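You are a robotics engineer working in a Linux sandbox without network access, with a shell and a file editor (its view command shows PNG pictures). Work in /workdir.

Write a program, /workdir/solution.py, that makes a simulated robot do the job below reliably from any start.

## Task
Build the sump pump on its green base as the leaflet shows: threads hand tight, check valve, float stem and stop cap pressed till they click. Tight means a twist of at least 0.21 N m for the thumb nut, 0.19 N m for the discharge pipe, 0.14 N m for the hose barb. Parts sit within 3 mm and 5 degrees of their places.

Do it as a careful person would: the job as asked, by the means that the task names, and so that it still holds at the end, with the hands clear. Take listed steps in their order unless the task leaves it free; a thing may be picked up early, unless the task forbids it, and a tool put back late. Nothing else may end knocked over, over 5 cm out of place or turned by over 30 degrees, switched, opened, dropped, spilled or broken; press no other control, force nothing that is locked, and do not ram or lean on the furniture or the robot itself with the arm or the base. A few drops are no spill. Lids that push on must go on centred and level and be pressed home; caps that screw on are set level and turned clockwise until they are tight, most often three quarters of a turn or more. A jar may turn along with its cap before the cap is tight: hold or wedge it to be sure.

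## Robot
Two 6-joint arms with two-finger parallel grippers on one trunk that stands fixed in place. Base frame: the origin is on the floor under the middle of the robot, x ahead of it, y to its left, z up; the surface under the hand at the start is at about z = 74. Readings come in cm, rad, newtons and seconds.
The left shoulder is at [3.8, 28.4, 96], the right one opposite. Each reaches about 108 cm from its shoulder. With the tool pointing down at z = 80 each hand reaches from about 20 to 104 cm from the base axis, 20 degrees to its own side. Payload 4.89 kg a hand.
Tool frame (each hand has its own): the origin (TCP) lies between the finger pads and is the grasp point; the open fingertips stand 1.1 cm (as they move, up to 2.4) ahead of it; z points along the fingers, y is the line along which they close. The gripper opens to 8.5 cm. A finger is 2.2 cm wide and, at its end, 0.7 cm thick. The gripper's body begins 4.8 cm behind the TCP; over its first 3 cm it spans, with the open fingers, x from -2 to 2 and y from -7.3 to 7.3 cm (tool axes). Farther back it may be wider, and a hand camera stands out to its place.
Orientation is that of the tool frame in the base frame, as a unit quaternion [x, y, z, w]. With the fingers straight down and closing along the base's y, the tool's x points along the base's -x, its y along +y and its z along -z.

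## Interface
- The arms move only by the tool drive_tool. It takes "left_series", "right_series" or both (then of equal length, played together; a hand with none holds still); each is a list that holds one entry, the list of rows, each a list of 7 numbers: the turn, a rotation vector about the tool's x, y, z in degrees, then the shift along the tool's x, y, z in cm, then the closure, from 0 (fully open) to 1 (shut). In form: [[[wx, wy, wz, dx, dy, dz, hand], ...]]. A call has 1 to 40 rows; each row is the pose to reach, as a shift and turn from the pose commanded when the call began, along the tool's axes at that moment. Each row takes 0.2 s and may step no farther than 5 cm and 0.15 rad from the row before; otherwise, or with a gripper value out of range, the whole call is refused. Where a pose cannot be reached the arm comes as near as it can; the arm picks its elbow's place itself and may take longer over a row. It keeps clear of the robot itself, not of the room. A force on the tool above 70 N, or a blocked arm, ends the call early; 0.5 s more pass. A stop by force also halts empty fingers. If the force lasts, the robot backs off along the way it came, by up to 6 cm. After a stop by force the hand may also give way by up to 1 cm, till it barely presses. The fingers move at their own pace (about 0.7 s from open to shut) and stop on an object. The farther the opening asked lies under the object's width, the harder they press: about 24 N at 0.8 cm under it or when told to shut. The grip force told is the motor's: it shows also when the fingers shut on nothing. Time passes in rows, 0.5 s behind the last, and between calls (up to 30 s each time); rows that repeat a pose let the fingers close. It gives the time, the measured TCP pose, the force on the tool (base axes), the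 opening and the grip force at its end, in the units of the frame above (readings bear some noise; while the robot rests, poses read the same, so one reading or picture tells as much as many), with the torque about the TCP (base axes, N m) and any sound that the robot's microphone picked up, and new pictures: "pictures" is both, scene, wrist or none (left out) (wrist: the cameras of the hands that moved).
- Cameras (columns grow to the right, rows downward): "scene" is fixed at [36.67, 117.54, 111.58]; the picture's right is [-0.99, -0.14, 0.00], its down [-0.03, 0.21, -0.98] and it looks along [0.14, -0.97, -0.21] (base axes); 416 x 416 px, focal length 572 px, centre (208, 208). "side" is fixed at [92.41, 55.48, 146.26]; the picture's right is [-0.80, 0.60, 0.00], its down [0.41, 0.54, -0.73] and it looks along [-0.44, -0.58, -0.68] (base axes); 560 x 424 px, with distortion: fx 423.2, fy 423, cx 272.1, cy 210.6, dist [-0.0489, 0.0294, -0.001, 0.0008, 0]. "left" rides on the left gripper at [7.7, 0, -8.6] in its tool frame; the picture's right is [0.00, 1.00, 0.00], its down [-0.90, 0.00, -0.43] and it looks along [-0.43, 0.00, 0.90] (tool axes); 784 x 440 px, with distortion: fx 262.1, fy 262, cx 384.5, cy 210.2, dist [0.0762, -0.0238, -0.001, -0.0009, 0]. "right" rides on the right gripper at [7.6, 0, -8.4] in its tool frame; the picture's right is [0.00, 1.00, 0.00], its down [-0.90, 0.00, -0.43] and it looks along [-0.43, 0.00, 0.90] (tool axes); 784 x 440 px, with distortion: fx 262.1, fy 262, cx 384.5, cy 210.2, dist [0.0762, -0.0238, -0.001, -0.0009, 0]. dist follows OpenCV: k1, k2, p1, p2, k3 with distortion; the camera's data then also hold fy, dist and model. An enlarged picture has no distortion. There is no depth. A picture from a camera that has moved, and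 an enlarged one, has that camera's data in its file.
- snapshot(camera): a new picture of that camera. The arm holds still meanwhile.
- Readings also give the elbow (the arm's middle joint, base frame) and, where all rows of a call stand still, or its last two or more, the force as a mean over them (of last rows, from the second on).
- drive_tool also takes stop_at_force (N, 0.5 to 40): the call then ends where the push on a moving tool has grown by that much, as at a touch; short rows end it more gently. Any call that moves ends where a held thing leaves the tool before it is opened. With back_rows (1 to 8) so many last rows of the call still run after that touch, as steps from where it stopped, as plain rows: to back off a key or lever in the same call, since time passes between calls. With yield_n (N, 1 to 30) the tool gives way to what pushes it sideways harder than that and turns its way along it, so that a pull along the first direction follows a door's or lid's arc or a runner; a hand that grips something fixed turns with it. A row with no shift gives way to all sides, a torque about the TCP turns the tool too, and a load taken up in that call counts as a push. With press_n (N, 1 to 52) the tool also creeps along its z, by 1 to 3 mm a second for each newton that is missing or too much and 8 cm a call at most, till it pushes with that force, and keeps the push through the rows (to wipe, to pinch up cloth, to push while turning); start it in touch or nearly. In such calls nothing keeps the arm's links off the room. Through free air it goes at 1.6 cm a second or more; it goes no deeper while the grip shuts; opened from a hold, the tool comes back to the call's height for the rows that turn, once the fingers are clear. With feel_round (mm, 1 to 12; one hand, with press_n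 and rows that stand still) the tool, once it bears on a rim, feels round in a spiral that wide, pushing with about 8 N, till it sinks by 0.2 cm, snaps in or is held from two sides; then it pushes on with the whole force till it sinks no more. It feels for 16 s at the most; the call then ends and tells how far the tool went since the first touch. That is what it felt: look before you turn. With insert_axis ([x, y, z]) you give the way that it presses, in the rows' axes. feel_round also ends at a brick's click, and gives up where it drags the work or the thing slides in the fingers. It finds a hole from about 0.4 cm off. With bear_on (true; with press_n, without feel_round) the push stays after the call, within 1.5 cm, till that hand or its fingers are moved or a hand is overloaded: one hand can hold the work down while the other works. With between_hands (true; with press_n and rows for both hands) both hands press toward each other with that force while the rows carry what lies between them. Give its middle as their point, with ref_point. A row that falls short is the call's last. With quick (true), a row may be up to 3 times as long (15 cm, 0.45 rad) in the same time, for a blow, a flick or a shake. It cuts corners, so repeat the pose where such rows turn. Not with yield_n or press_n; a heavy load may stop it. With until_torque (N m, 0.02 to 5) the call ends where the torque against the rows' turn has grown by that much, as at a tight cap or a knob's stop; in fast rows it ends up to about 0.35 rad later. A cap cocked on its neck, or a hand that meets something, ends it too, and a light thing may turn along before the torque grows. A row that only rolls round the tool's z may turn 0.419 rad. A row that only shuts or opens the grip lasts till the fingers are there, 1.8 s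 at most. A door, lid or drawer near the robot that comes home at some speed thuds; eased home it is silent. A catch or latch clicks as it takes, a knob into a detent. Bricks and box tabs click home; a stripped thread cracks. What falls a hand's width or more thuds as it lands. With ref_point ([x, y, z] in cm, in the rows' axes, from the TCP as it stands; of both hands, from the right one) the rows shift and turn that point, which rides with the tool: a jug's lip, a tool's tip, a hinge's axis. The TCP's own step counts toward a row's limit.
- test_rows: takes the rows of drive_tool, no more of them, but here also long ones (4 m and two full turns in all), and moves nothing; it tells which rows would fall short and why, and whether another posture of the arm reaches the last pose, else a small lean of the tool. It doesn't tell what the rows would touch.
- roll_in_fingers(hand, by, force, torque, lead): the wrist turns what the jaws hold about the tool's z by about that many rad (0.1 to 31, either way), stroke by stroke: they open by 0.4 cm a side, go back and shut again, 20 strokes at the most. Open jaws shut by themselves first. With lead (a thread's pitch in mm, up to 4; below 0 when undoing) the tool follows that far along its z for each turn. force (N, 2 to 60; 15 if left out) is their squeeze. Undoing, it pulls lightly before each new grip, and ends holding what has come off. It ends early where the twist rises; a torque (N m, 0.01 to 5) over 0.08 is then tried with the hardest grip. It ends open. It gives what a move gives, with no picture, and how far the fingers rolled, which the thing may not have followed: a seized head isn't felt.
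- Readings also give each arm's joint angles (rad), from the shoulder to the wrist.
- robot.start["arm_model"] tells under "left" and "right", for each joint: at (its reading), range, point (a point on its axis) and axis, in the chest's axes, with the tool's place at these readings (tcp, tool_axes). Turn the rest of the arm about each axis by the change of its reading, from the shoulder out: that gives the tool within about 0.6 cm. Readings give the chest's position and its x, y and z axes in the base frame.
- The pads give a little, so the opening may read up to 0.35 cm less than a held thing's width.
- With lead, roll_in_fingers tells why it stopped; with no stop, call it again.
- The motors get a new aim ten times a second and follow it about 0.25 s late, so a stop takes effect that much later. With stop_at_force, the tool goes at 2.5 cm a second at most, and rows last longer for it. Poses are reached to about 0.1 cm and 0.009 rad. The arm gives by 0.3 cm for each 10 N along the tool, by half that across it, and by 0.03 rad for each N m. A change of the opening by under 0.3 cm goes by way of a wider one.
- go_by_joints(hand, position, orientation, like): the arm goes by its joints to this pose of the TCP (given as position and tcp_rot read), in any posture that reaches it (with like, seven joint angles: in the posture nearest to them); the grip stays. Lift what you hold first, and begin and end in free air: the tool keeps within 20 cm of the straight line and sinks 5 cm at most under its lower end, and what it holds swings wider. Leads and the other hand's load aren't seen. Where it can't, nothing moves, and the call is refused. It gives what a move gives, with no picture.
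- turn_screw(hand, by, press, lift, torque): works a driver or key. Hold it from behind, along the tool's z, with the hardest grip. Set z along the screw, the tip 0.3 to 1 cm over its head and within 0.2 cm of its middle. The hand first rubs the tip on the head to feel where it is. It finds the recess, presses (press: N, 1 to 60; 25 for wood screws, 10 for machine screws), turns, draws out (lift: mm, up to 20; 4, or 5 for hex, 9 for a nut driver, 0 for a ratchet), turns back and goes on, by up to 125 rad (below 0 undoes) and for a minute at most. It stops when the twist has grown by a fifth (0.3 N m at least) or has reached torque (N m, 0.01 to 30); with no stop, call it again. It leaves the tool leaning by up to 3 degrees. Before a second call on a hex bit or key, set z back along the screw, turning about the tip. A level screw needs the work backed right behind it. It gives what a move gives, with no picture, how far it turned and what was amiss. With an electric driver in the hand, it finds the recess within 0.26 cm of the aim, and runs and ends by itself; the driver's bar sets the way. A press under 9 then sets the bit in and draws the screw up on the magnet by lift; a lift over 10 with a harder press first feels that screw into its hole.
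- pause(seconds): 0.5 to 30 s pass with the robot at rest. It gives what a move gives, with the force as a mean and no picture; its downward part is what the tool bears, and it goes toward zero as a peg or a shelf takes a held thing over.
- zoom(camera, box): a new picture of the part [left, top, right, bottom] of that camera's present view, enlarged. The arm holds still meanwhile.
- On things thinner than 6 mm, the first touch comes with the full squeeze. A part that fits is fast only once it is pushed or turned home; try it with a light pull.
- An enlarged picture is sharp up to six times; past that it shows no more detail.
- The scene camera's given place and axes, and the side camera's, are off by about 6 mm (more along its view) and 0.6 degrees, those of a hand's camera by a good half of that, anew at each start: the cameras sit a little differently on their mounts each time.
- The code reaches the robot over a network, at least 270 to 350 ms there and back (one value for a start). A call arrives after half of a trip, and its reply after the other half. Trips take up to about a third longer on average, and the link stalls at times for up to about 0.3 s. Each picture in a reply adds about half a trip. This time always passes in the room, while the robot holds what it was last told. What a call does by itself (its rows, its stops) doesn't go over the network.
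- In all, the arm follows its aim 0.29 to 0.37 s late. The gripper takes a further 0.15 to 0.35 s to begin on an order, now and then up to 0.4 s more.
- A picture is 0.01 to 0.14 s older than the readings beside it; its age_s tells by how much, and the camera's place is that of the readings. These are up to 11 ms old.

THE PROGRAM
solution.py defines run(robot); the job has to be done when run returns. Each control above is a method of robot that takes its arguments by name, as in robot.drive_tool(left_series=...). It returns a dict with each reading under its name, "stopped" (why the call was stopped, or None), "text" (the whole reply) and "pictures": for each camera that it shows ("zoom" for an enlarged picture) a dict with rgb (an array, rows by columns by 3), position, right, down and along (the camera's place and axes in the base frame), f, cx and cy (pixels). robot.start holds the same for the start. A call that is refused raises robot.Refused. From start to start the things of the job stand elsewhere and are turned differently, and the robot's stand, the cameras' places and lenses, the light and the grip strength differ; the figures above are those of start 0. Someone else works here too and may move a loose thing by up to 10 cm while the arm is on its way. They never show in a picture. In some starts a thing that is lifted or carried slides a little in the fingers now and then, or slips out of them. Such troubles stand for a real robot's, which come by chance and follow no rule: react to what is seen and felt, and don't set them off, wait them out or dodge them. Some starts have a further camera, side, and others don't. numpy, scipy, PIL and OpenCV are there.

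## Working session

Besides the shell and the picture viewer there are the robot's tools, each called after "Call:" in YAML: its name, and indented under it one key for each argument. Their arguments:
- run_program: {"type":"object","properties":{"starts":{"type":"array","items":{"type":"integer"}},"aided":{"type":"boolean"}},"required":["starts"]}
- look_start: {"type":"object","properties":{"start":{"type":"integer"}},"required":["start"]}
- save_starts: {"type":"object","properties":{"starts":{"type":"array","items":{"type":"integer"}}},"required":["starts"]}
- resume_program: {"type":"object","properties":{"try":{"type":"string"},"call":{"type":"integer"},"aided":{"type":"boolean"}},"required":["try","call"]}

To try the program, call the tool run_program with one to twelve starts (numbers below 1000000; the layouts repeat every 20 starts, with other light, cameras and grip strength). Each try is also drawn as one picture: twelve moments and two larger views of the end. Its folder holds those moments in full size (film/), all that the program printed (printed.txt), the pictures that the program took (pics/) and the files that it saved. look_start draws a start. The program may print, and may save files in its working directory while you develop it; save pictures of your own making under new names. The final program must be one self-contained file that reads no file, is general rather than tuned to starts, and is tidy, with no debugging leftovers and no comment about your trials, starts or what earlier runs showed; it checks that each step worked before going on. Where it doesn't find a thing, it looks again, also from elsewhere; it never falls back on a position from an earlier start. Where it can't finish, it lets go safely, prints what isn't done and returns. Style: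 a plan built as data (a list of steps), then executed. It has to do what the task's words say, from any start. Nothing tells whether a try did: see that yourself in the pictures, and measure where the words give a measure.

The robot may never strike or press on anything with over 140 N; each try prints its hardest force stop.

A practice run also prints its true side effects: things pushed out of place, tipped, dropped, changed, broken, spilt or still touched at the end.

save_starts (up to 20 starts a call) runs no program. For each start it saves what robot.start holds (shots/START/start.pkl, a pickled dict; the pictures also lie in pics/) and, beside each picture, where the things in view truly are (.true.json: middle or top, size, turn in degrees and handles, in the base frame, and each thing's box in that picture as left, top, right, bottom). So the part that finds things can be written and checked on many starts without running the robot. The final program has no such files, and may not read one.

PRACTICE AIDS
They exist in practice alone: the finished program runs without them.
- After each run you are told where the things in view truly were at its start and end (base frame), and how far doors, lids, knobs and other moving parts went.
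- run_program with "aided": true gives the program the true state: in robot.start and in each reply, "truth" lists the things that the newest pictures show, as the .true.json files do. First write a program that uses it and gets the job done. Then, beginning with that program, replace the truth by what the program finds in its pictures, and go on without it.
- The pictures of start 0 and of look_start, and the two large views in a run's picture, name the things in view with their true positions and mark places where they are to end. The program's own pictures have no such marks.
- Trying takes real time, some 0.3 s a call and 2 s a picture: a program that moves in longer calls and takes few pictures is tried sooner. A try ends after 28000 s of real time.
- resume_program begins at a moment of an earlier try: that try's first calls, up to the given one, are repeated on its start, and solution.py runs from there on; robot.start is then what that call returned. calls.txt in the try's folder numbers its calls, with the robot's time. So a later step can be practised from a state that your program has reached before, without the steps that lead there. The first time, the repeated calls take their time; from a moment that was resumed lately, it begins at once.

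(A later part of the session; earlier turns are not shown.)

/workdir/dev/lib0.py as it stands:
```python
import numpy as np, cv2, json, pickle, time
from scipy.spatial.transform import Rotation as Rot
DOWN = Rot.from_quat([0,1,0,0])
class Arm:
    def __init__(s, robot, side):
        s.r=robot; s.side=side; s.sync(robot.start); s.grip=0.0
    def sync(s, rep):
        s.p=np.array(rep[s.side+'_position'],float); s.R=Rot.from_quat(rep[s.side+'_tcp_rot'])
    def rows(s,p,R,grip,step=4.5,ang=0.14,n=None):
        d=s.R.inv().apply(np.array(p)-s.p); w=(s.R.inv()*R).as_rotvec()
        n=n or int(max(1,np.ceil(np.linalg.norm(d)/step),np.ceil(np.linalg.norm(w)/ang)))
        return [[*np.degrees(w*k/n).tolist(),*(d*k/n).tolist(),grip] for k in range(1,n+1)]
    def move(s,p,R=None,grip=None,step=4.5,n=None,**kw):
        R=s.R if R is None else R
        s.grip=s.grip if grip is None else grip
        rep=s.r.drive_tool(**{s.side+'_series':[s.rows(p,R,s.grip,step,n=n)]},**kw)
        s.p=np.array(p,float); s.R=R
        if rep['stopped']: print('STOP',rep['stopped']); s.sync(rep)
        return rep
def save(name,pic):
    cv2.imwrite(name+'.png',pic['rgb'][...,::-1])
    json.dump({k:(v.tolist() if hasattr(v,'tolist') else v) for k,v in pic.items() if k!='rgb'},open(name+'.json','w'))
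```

View /tmp/a.png

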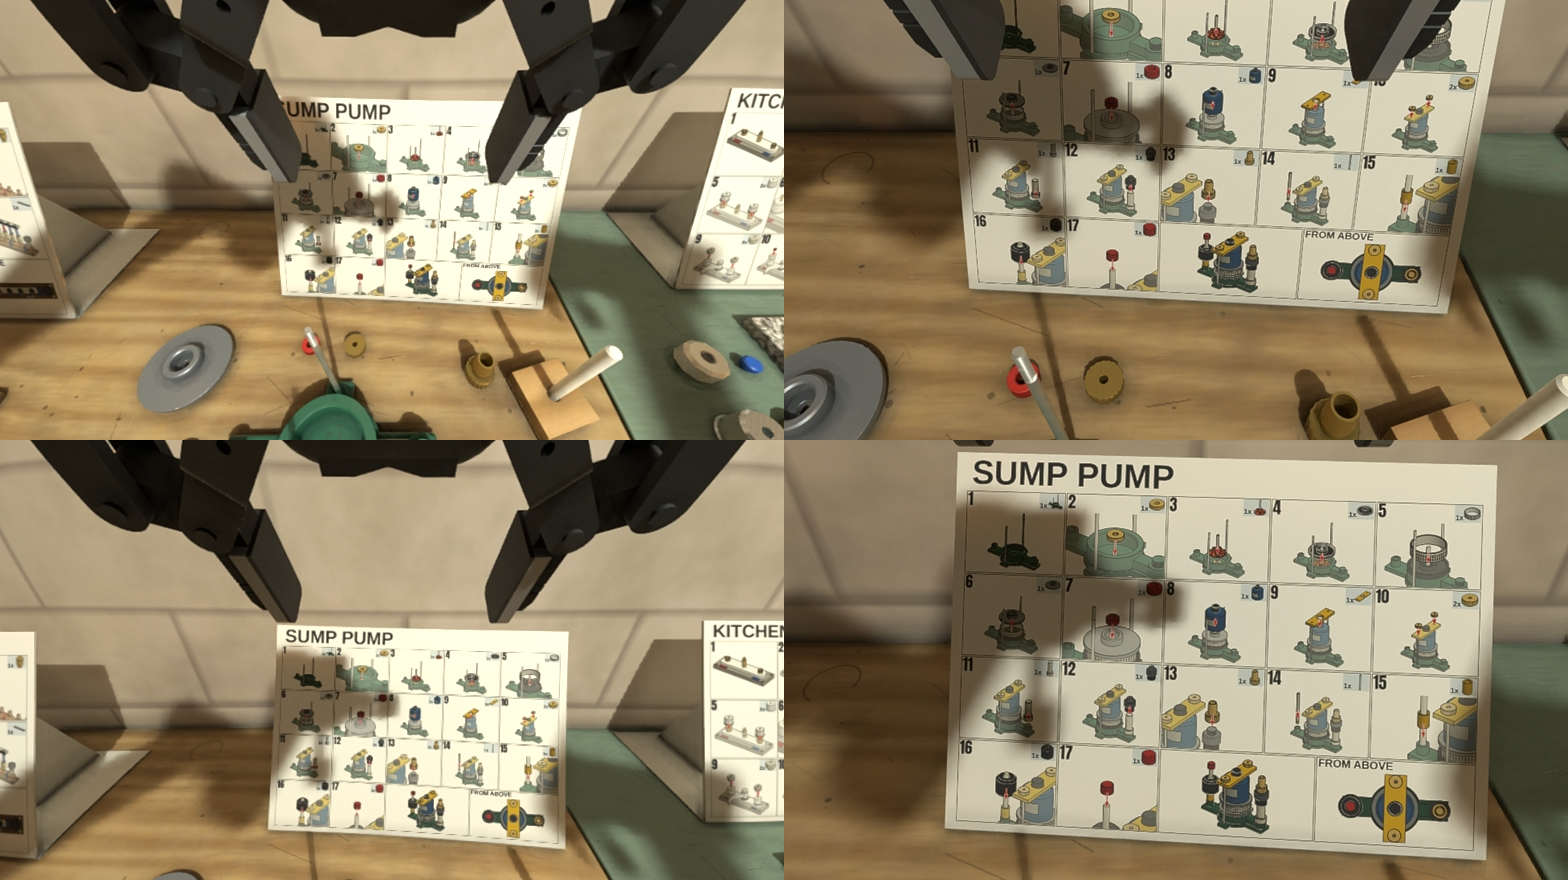

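```bash
cd /workdir; cat dev/lib0.py > solution.py; cat >> solution.py <<'EOF'
def run(robot):
    L=Arm(robot,'left')
    R=Rot.from_euler('y',-35,degrees=True)*DOWN
    rep=L.move([80,-10,108],R)
    rep=L.move([80,-10,108],R,pictures='wrist')
    print([t['name'] for t in rep['truth']] if isinstance(rep['truth'],list) else rep['truth'])
    for j in range(3):
      for i in range(3):
        x=215+i*115; y=20+j*80
        z=robot.zoom(camera='left',box=[x,y,x+150,y+95])
EOF
```

```text
(no output)
```

Call:
run_program:
  starts: [0]
  aided: true

```text
start 0: the program ran to its end; ended at 9 s after 11 calls; force stops 0; side effects: none; picture: runs/004_start0/film.png
truly, at the start (base frame, cm): thrust bush middle [67.7, 16.4, 74.4], turned -15.0 degrees; impeller middle [49.4, 16.8, 78.2], turned -104.0 degrees; inlet plate middle [63.1, 27.2, 75.3], turned -83.0 degrees; intake screen middle [48.6, 27.2, 75.4], turned -88.0 degrees; seal plate middle [77.2, 20.9, 75.4], turned -3.0 degrees; shaft seal middle [79.6, 5.6, 74.6], turned 17.0 degrees; pump motor middle [49.9, -13.0, 79.0], turned 177.0 degrees; pump yoke middle [46.2, 1.5, 74.5], turned -8.0 degrees; float spacer middle [54.3, -5.4, 75.5], turned -157.0 degrees; float middle [45.0, -26.3, 76.5], turned 81.0 degrees; thumb nut middle [54.6, 4.5, 74.7], turned -58.0 degrees; thumb nut middle [79.2, -0.7, 74.7], turned 118.0 degrees; discharge pipe middle [60.1, -19.5, 78.2], turned -71.0 degrees; check valve middle [53.0, -22.6, 77.0], turned -70.0 degrees; hose barb middle [76.0, -17.5, 76.5], turned 3.0 degrees; float stem middle [73.1, -25.0, 82.3], turned -74.0 degrees
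truly, at the end (base frame, cm): thrust bush middle [67.7, 16.4, 74.4], turned -15.0 degrees; impeller middle [49.4, 16.8, 78.2], turned -104.0 degrees; inlet plate middle [63.1, 27.2, 75.3], turned -83.0 degrees; intake screen middle [48.6, 27.2, 75.4], turned -88.0 degrees; seal plate middle [77.2, 20.9, 75.4], turned -3.0 degrees; shaft seal middle [79.6, 5.6, 74.6], turned 17.0 degrees; pump motor middle [49.9, -13.0, 79.0], turned 177.0 degrees; pump yoke middle [46.2, 1.5, 74.5], turned -8.0 degrees; float spacer middle [54.3, -5.4, 75.5], turned -157.0 degrees; float middle [45.0, -26.3, 76.5], turned 81.0 degrees; thumb nut middle [54.6, 4.5, 74.7], turned -58.0 degrees; thumb nut middle [79.2, -0.7, 74.7], turned 118.0 degrees; discharge pipe middle [60.1, -19.5, 78.2], turned -71.0 degrees; check valve middle [53.0, -22.6, 77.0], turned -70.0 degrees; hose barb middle [76.0, -17.5, 76.5], turned 3.0 degrees; float stem middle [73.1, -25.0, 82.3], turned -74.0 degrees
['thrust bush', 'impeller', 'inlet plate', 'intake screen', 'seal plate', 'shaft seal', 'pump motor', 'pump yoke', 'float spacer', 'float', 'thumb nut', 'thumb nut', 'discharge pipe', 'check valve', 'hose barb', 'float stem']
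```

```bash
cd /workdir; ls runs/004_start0/pics; python3 -c "
import cv2,numpy as np,glob
d='runs/004_start0/pics/'
fs=sorted(glob.glob(d+'*zoom.png'))[::-1]
a=[cv2.imread(f)[::-1,::-1] for f in fs]
print(a[0].shape)
cv2.imwrite('/tmp/a.png',np.vstack([np.hstack(a[0:3]),np.hstack(a[3:6]),np.hstack(a[6:9])]))"
```

```text
000_left.json
000_left.png
000_right.json
000_right.png
000_scene.json
000_scene.png
000_side.json
000_side.png
002_left.json
002_left.png
003_zoom.json
003_zoom.png
004_zoom.json
004_zoom.png
005_zoom.json
005_zoom.png
007_zoom.json
007_zoom.png
008_zoom.json
008_zoom.png
009_zoom.json
009_zoom.png
010_zoom.json
010_zoom.png
011_zoom.json
011_zoom.png
012_zoom.json
012_zoom.png
(443, 784, 3)
```

View /tmp/a.png

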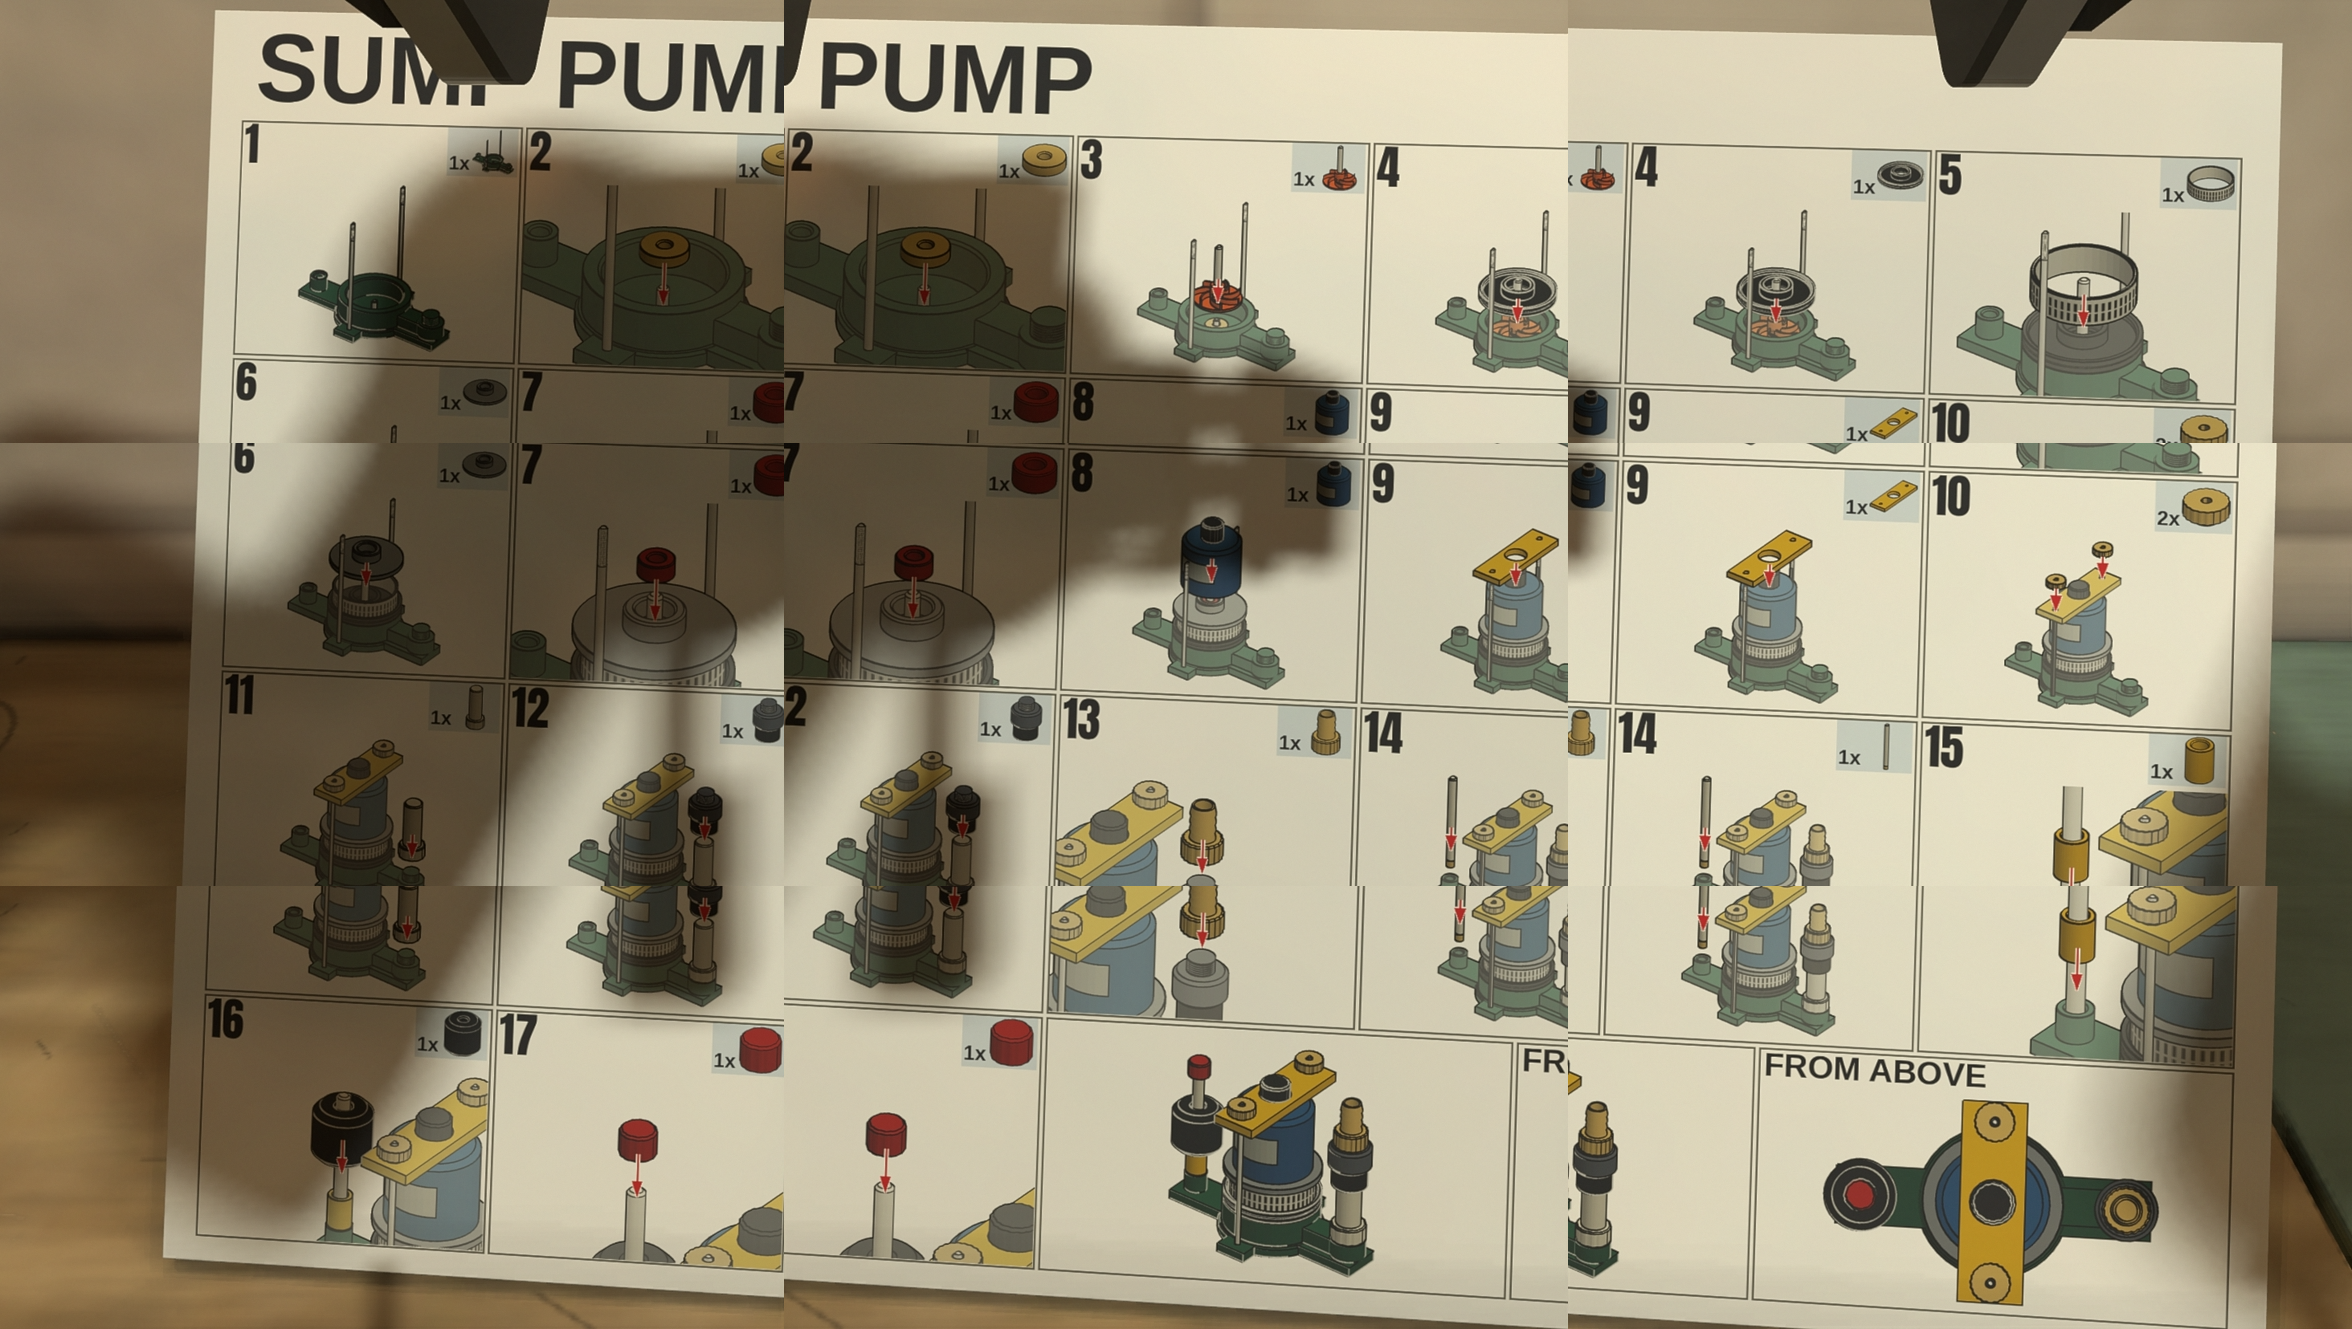

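```bash
cd /workdir; cat >> dev/lib0.py <<'EOF'
def project(pic,P):
    d=np.atleast_2d(P)-pic['position']
    z=d@pic['along']; x=d@pic['right']/z; y=d@pic['down']/z
    if 'dist' in pic:
        k1,k2,p1,p2,k3=pic['dist']; r2=x*x+y*y; g=1+k1*r2+k2*r2*r2+k3*r2**3
        x,y=x*g+2*p1*x*y+p2*(r2+2*x*x), y*g+p1*(r2+2*y*y)+2*p2*x*y
    return np.c_[pic['f']*x+pic['cx'],pic.get('fy',pic['f'])*y+pic['cy']]
def zoom_at(robot,cam,pic,P,size,name):
    u,v=project(pic,P)[0]; d=np.linalg.norm(np.array(P)-pic['position'])
    h=max(37,pic['f']*size/2/d); w=h*784/440
    u=np.clip(u,w,784-w); v=np.clip(v,h,440-h)
    z=robot.zoom(camera=cam,box=[int(u-w),int(v-h),int(u+w),int(v+h)])
    save(name,z['pictures']['zoom']); return z
EOF
cat dev/lib0.py > solution.py; cat >> solution.py <<'EOF'
def run(robot):
    L=Arm(robot,'left'); Rr=Arm(robot,'right')
    T={t['name']:t for t in robot.start['truth']}
    Rr.move([55,-55,110])
    def view(p,R,names,tag):
        rep=L.move(p,R); print('cmd',p,rep['left_position'],rep['left_tcp_rot'])
        rep=robot.pause(seconds=0.5); print('   ',rep['left_position'],rep['left_tcp_rot'])
        rep=robot.snapshot(camera='left'); print('   ',rep.get('left_position'),rep.keys())
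        pic=rep['pictures']['left']; save('v_%s'%tag,pic)
        for n in names:
            if isinstance(n,str): zoom_at(robot,'left',pic,T[n]['centre'],max(T[n]['size'])*1.15,'z_%s_%s'%(tag,n.replace(' ','')))
            else: zoom_at(robot,'left',pic,n[1],n[2],'z_%s_%s'%(tag,n[0]))
    R=Rot.from_euler('y',-25,degrees=True)*DOWN
    view([52,22,92],R,['impeller','inlet plate','intake screen','thrust bush','seal plate'],'a')
    view([56,-1,98],R,[('base',[68,-1,76],16),('baseL',[68,9,76],6),('baseR',[68,-11,76],6),('rods',[68,-1,88],16),'shaft seal'],'b')
    view([48,-15,97],R,['pump motor','discharge pipe','check valve','float spacer','hose barb',('cap',[62,-27,75],3),'float stem'],'c')
    view([46,-8,97],DOWN,['pump yoke','pump motor','float','check valve'],'d')
    view([69,-1,100],DOWN,[('base',[68,-1,76],16)],'e')
EOF
```

```text
(no output)
```

Call:
run_program:
  starts: [0]
  aided: true

```text
start 0: the program ran to its end; ended at 32 s after 38 calls; force stops 0; side effects: none; picture: runs/005_start0/film.png
truly, at the start (base frame, cm): thrust bush middle [67.7, 16.4, 74.4], turned -15.0 degrees; impeller middle [49.4, 16.8, 78.2], turned -104.0 degrees; inlet plate middle [63.1, 27.2, 75.3], turned -83.0 degrees; intake screen middle [48.6, 27.2, 75.4], turned -88.0 degrees; seal plate middle [77.2, 20.9, 75.4], turned -3.0 degrees; shaft seal middle [79.6, 5.6, 74.6], turned 17.0 degrees; pump motor middle [49.9, -13.0, 79.0], turned 177.0 degrees; pump yoke middle [46.2, 1.5, 74.5], turned -8.0 degrees; float spacer middle [54.3, -5.4, 75.5], turned -157.0 degrees; float middle [45.0, -26.3, 76.5], turned 81.0 degrees; thumb nut middle [54.6, 4.5, 74.7], turned -58.0 degrees; thumb nut middle [79.2, -0.7, 74.7], turned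 118.0 degrees; discharge pipe middle [60.1, -19.5, 78.2], turned -71.0 degrees; check valve middle [53.0, -22.6, 77.0], turned -70.0 degrees; hose barb middle [76.0, -17.5, 76.5], turned 3.0 degrees; float stem middle [73.1, -25.0, 82.3], turned -74.0 degrees
truly, at the end (base frame, cm): thrust bush middle [67.7, 16.4, 74.4], turned -15.0 degrees; impeller middle [49.4, 16.8, 78.2], turned -104.0 degrees; inlet plate middle [63.1, 27.2, 75.3], turned -83.0 degrees; intake screen middle [48.6, 27.2, 75.4], turned -88.0 degrees; seal plate middle [77.2, 20.9, 75.4], turned -3.0 degrees; shaft seal middle [79.6, 5.6, 74.6], turned 17.0 degrees; pump motor middle [49.9, -13.0, 79.0], turned 177.0 degrees; pump yoke middle [46.2, 1.5, 74.5], turned -8.0 degrees; float spacer middle [54.3, -5.4, 75.5], turned -157.0 degrees; float middle [45.0, -26.3, 76.5], turned 81.0 degrees; thumb nut middle [54.6, 4.5, 74.7], turned -58.0 degrees; thumb nut middle [79.2, -0.7, 74.7], turned 118.0 degrees; discharge pipe middle [60.1, -19.5, 78.2], turned -71.0 degrees; check valve middle [53.0, -22.6, 77.0], turned -70.0 degrees; hose barb middle [76.0, -17.5, 76.5], turned 3.0 degrees; float stem middle [73.1, -25.0, 82.3], turned -74.0 degrees
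cmd [52, 22, 92] [52.05, 22.0, 92.0] [0.0, 0.976, 0.0, 0.218]
    [52.08, 21.98, 92.0] [0.0, 0.976, 0.0, 0.217]
    None dict_keys(['stopped', 'text', 'taken', 'truth', 'pictures'])
cmd [56, -1, 98] [56.02, -1.13, 97.98] [0.0, 0.976, 0.001, 0.217]
    [56.01, -1.08, 97.98] [0.0, 0.976, 0.0, 0.217]
    None dict_keys(['stopped', 'text', 'taken', 'truth', 'pictures'])
cmd [48, -15, 97] [48.01, -14.95, 96.97] [0.0, 0.976, 0.002, 0.218]
    [48.01, -14.94, 97.0] [0.0, 0.976, 0.0, 0.217]
    None dict_keys(['stopped', 'text', 'taken', 'truth', 'pictures'])
cmd [46, -8, 97] [46.0, -8.16, 97.06] [0.001, 1.0, -0.001, 0.002]
    [45.99, -8.15, 97.04] [0.001, 1.0, 0.0, 0.0]
    None dict_keys(['stopped', 'text', 'taken', 'truth', 'pictures'])
cmd [69, -1, 100] [69.08, -0.99, 100.05] [0.001, 1.0, 0.0, -0.002]
    [69.06, -1.0, 100.05] [0.001, 1.0, 0.0, 0.0]
    None dict_keys(['stopped', 'text', 'taken', 'truth', 'pictures'])
```

```bash
cd /workdir; ls runs/005_start0; cat > dev/mont.py <<'EOF'
import cv2,numpy as np,sys
def mont(fs,cols,out='/tmp/a.png',flip=True,crop=None,scale=1,gamma=0.8):
    ims=[]
    for f in fs:
        im=cv2.imread(f) if isinstance(f,str) else f
        if flip: im=im[::-1,::-1]
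        if crop: 
            w=im.shape[1]; im=im[:,(w-crop)//2:(w+crop)//2]
        im=(255*(im/255.)**gamma).astype(np.uint8)
        if scale!=1: im=cv2.resize(im,None,fx=scale,fy=scale,interpolation=cv2.INTER_AREA if scale<1 else cv2.INTER_CUBIC)
        ims.append(im)
    H=max(i.shape[0] for i in ims); W=max(i.shape[1] for i in ims)
    rows=-(-len(ims)//cols); M=np.zeros((rows*H,cols*W,3),np.uint8)
    for k,i in enumerate(ims): M[k//cols*H:k//cols*H+i.shape[0],k%cols*W:k%cols*W+i.shape[1]]=i
    cv2.imwrite(out,M)
EOF
cd dev; python3 -c "
from mont import *
import glob
d='../runs/005_start0/'
mont(sorted(glob.glob(d+'z_a*.png'))+[d+'z_b_shaftseal.png'],3,'/tmp/a.png',crop=520)
mont([d+'z_b_%s.png'%n for n in ['base','baseL','baseR','rods']],2,'/tmp/b.png')
mont(sorted(glob.glob(d+'z_c*.png'))+[d+'z_d_float.png'],4,'/tmp/c.png',crop=440)
"
```

```text
calls.txt
film
film.png
pics
printed.txt
solution.py
v_a.json
v_a.png
v_b.json
v_b.png
v_c.json
v_c.png
v_d.json
v_d.png
v_e.json
v_e.png
z_a_impeller.json
z_a_impeller.png
z_a_inletplate.json
z_a_inletplate.png
z_a_intakescreen.json
z_a_intakescreen.png
z_a_sealplate.json
z_a_sealplate.png
z_a_thrustbush.json
z_a_thrustbush.png
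z_b_base.json
z_b_base.png
z_b_baseL.json
z_b_baseL.png
z_b_baseR.json
z_b_baseR.png
z_b_rods.json
z_b_rods.png
z_b_shaftseal.json
z_b_shaftseal.png
z_c_cap.json
z_c_cap.png
z_c_checkvalve.json
z_c_checkvalve.png
z_c_dischargepipe.json
z_c_dischargepipe.png
z_c_floatspacer.json
z_c_floatspacer.png
z_c_floatstem.json
z_c_floatstem.png
z_c_hosebarb.json
z_c_hosebarb.png
z_c_pumpmotor.json
z_c_pumpmotor.png
z_d_checkvalve.json
z_d_checkvalve.png
z_d_float.json
z_d_float.png
z_d_pumpmotor.json
z_d_pumpmotor.png
z_d_pumpyoke.json
z_d_pumpyoke.png
z_e_base.json
z_e_base.png
```

View /tmp/a.png

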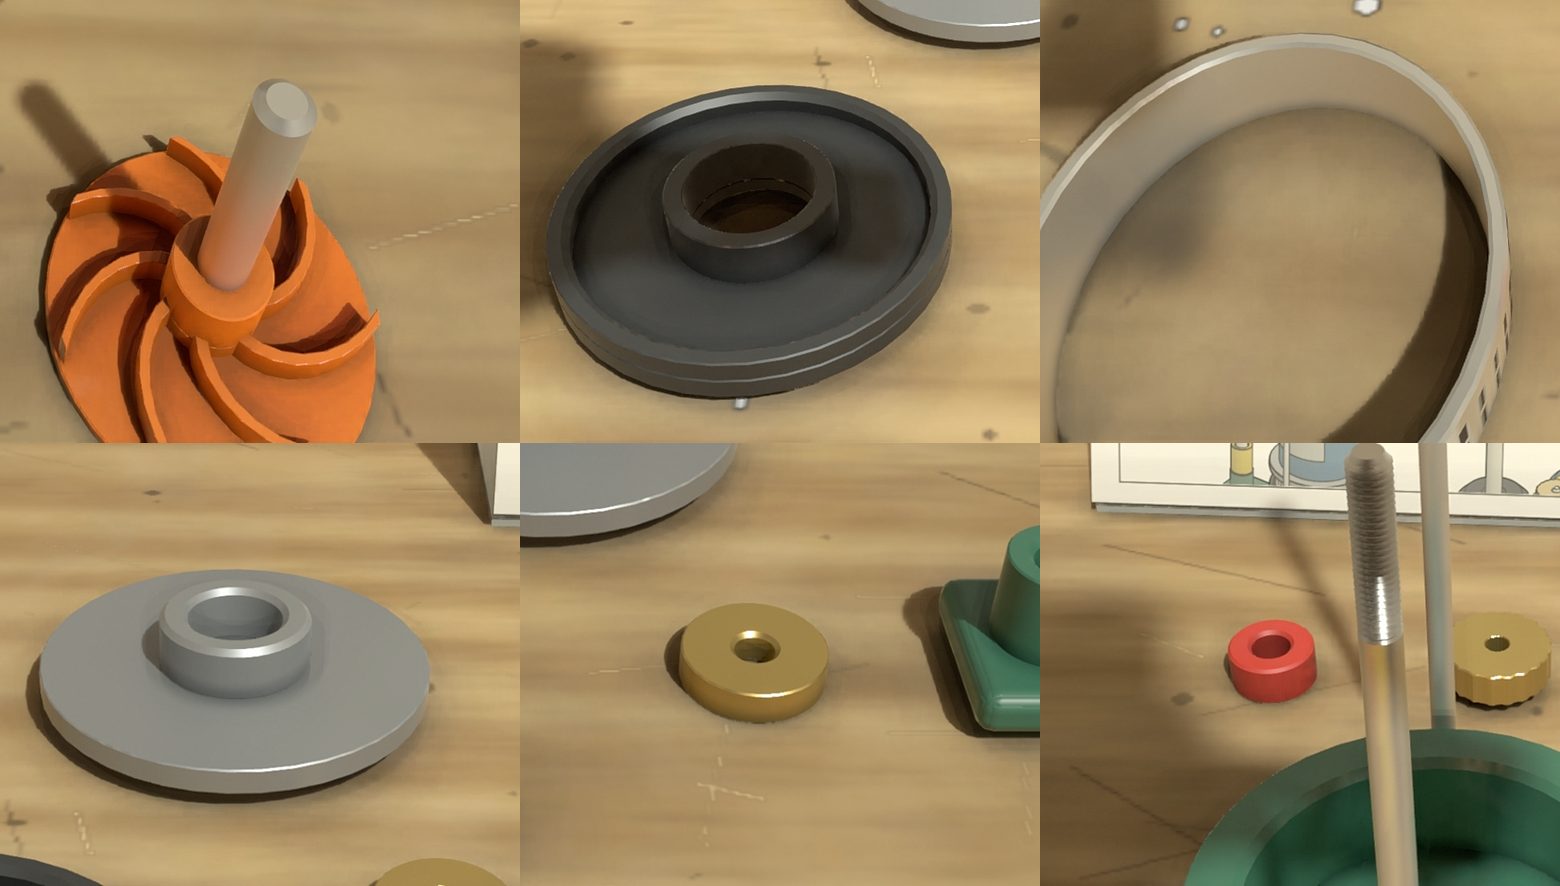

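View /tmp/b.png

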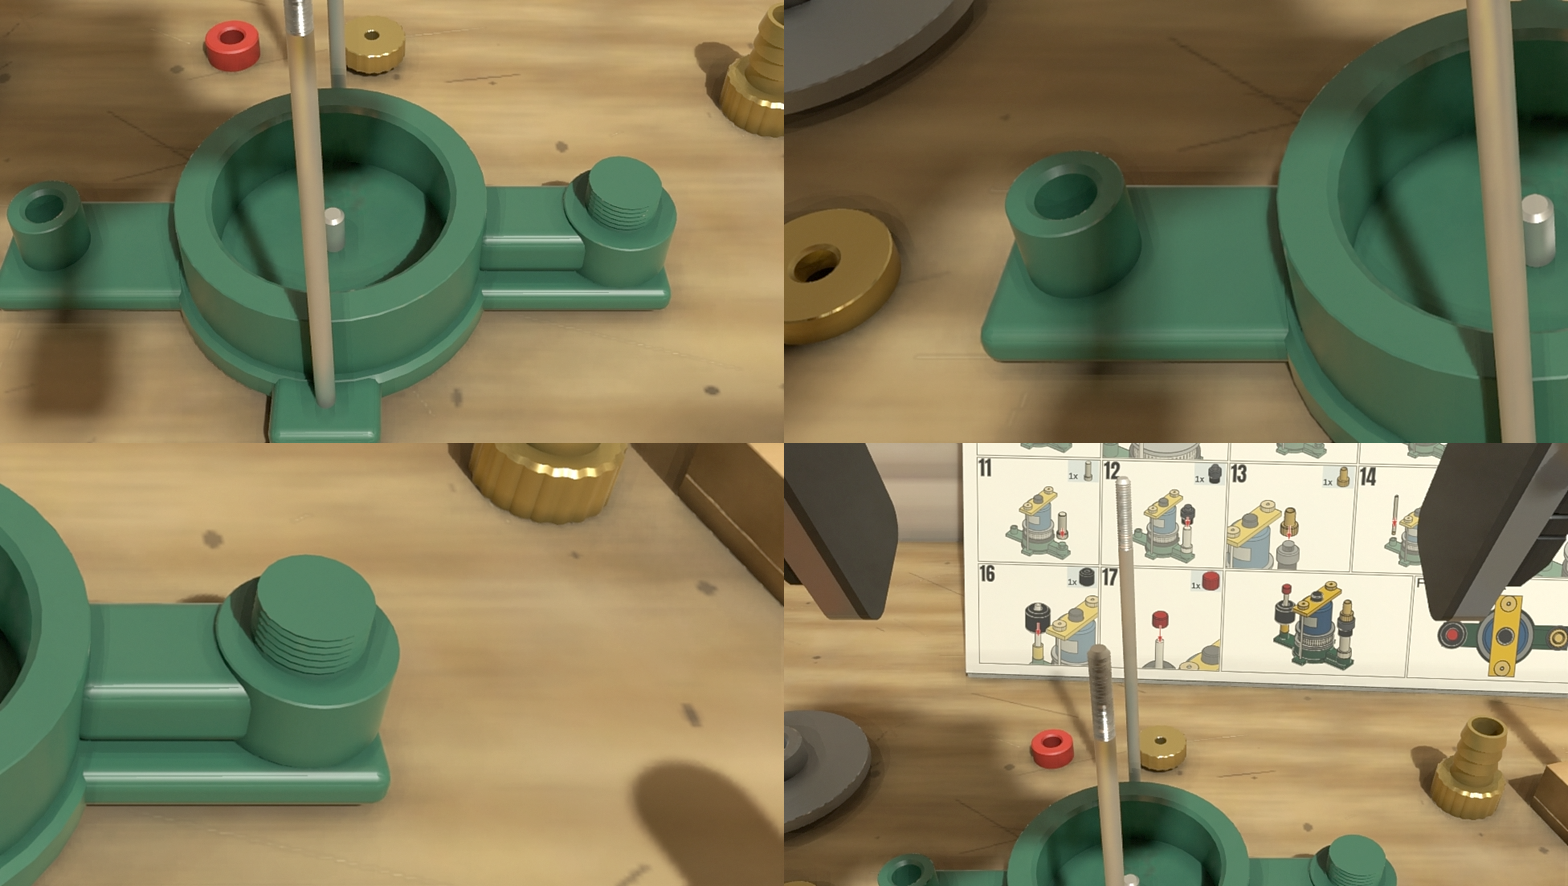

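View /tmp/c.png

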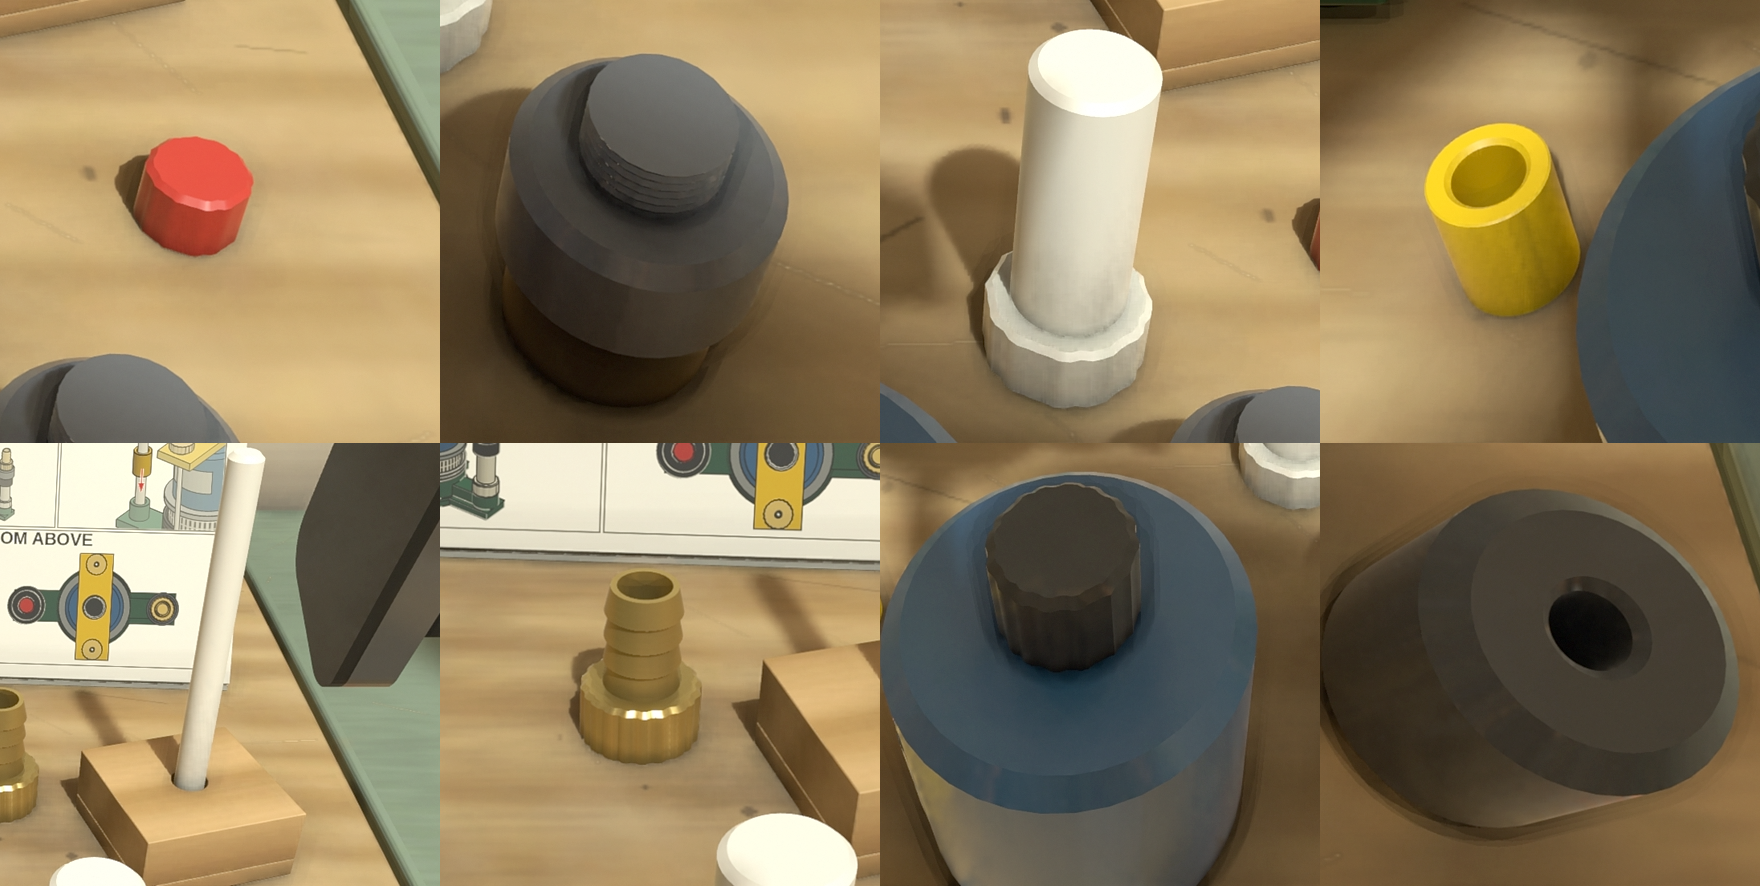

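```bash
cd /workdir/dev; python3 -c "
from mont import *
import glob,pickle
d='../runs/005_start0/'
mont([d+n+'.png' for n in ['z_d_pumpyoke','z_e_base','v_d','v_e']],2,'/tmp/a.png')
ims=[pickle.load(open(f'../shots/{s}/start.pkl','rb'))['pictures']['left']['rgb'][...,::-1] for s in range(20)]
mont([i[:300] for i in ims[2:14]],3,'/tmp/b.png',scale=0.8,gamma=1)
"
```

```text
(no output)
```

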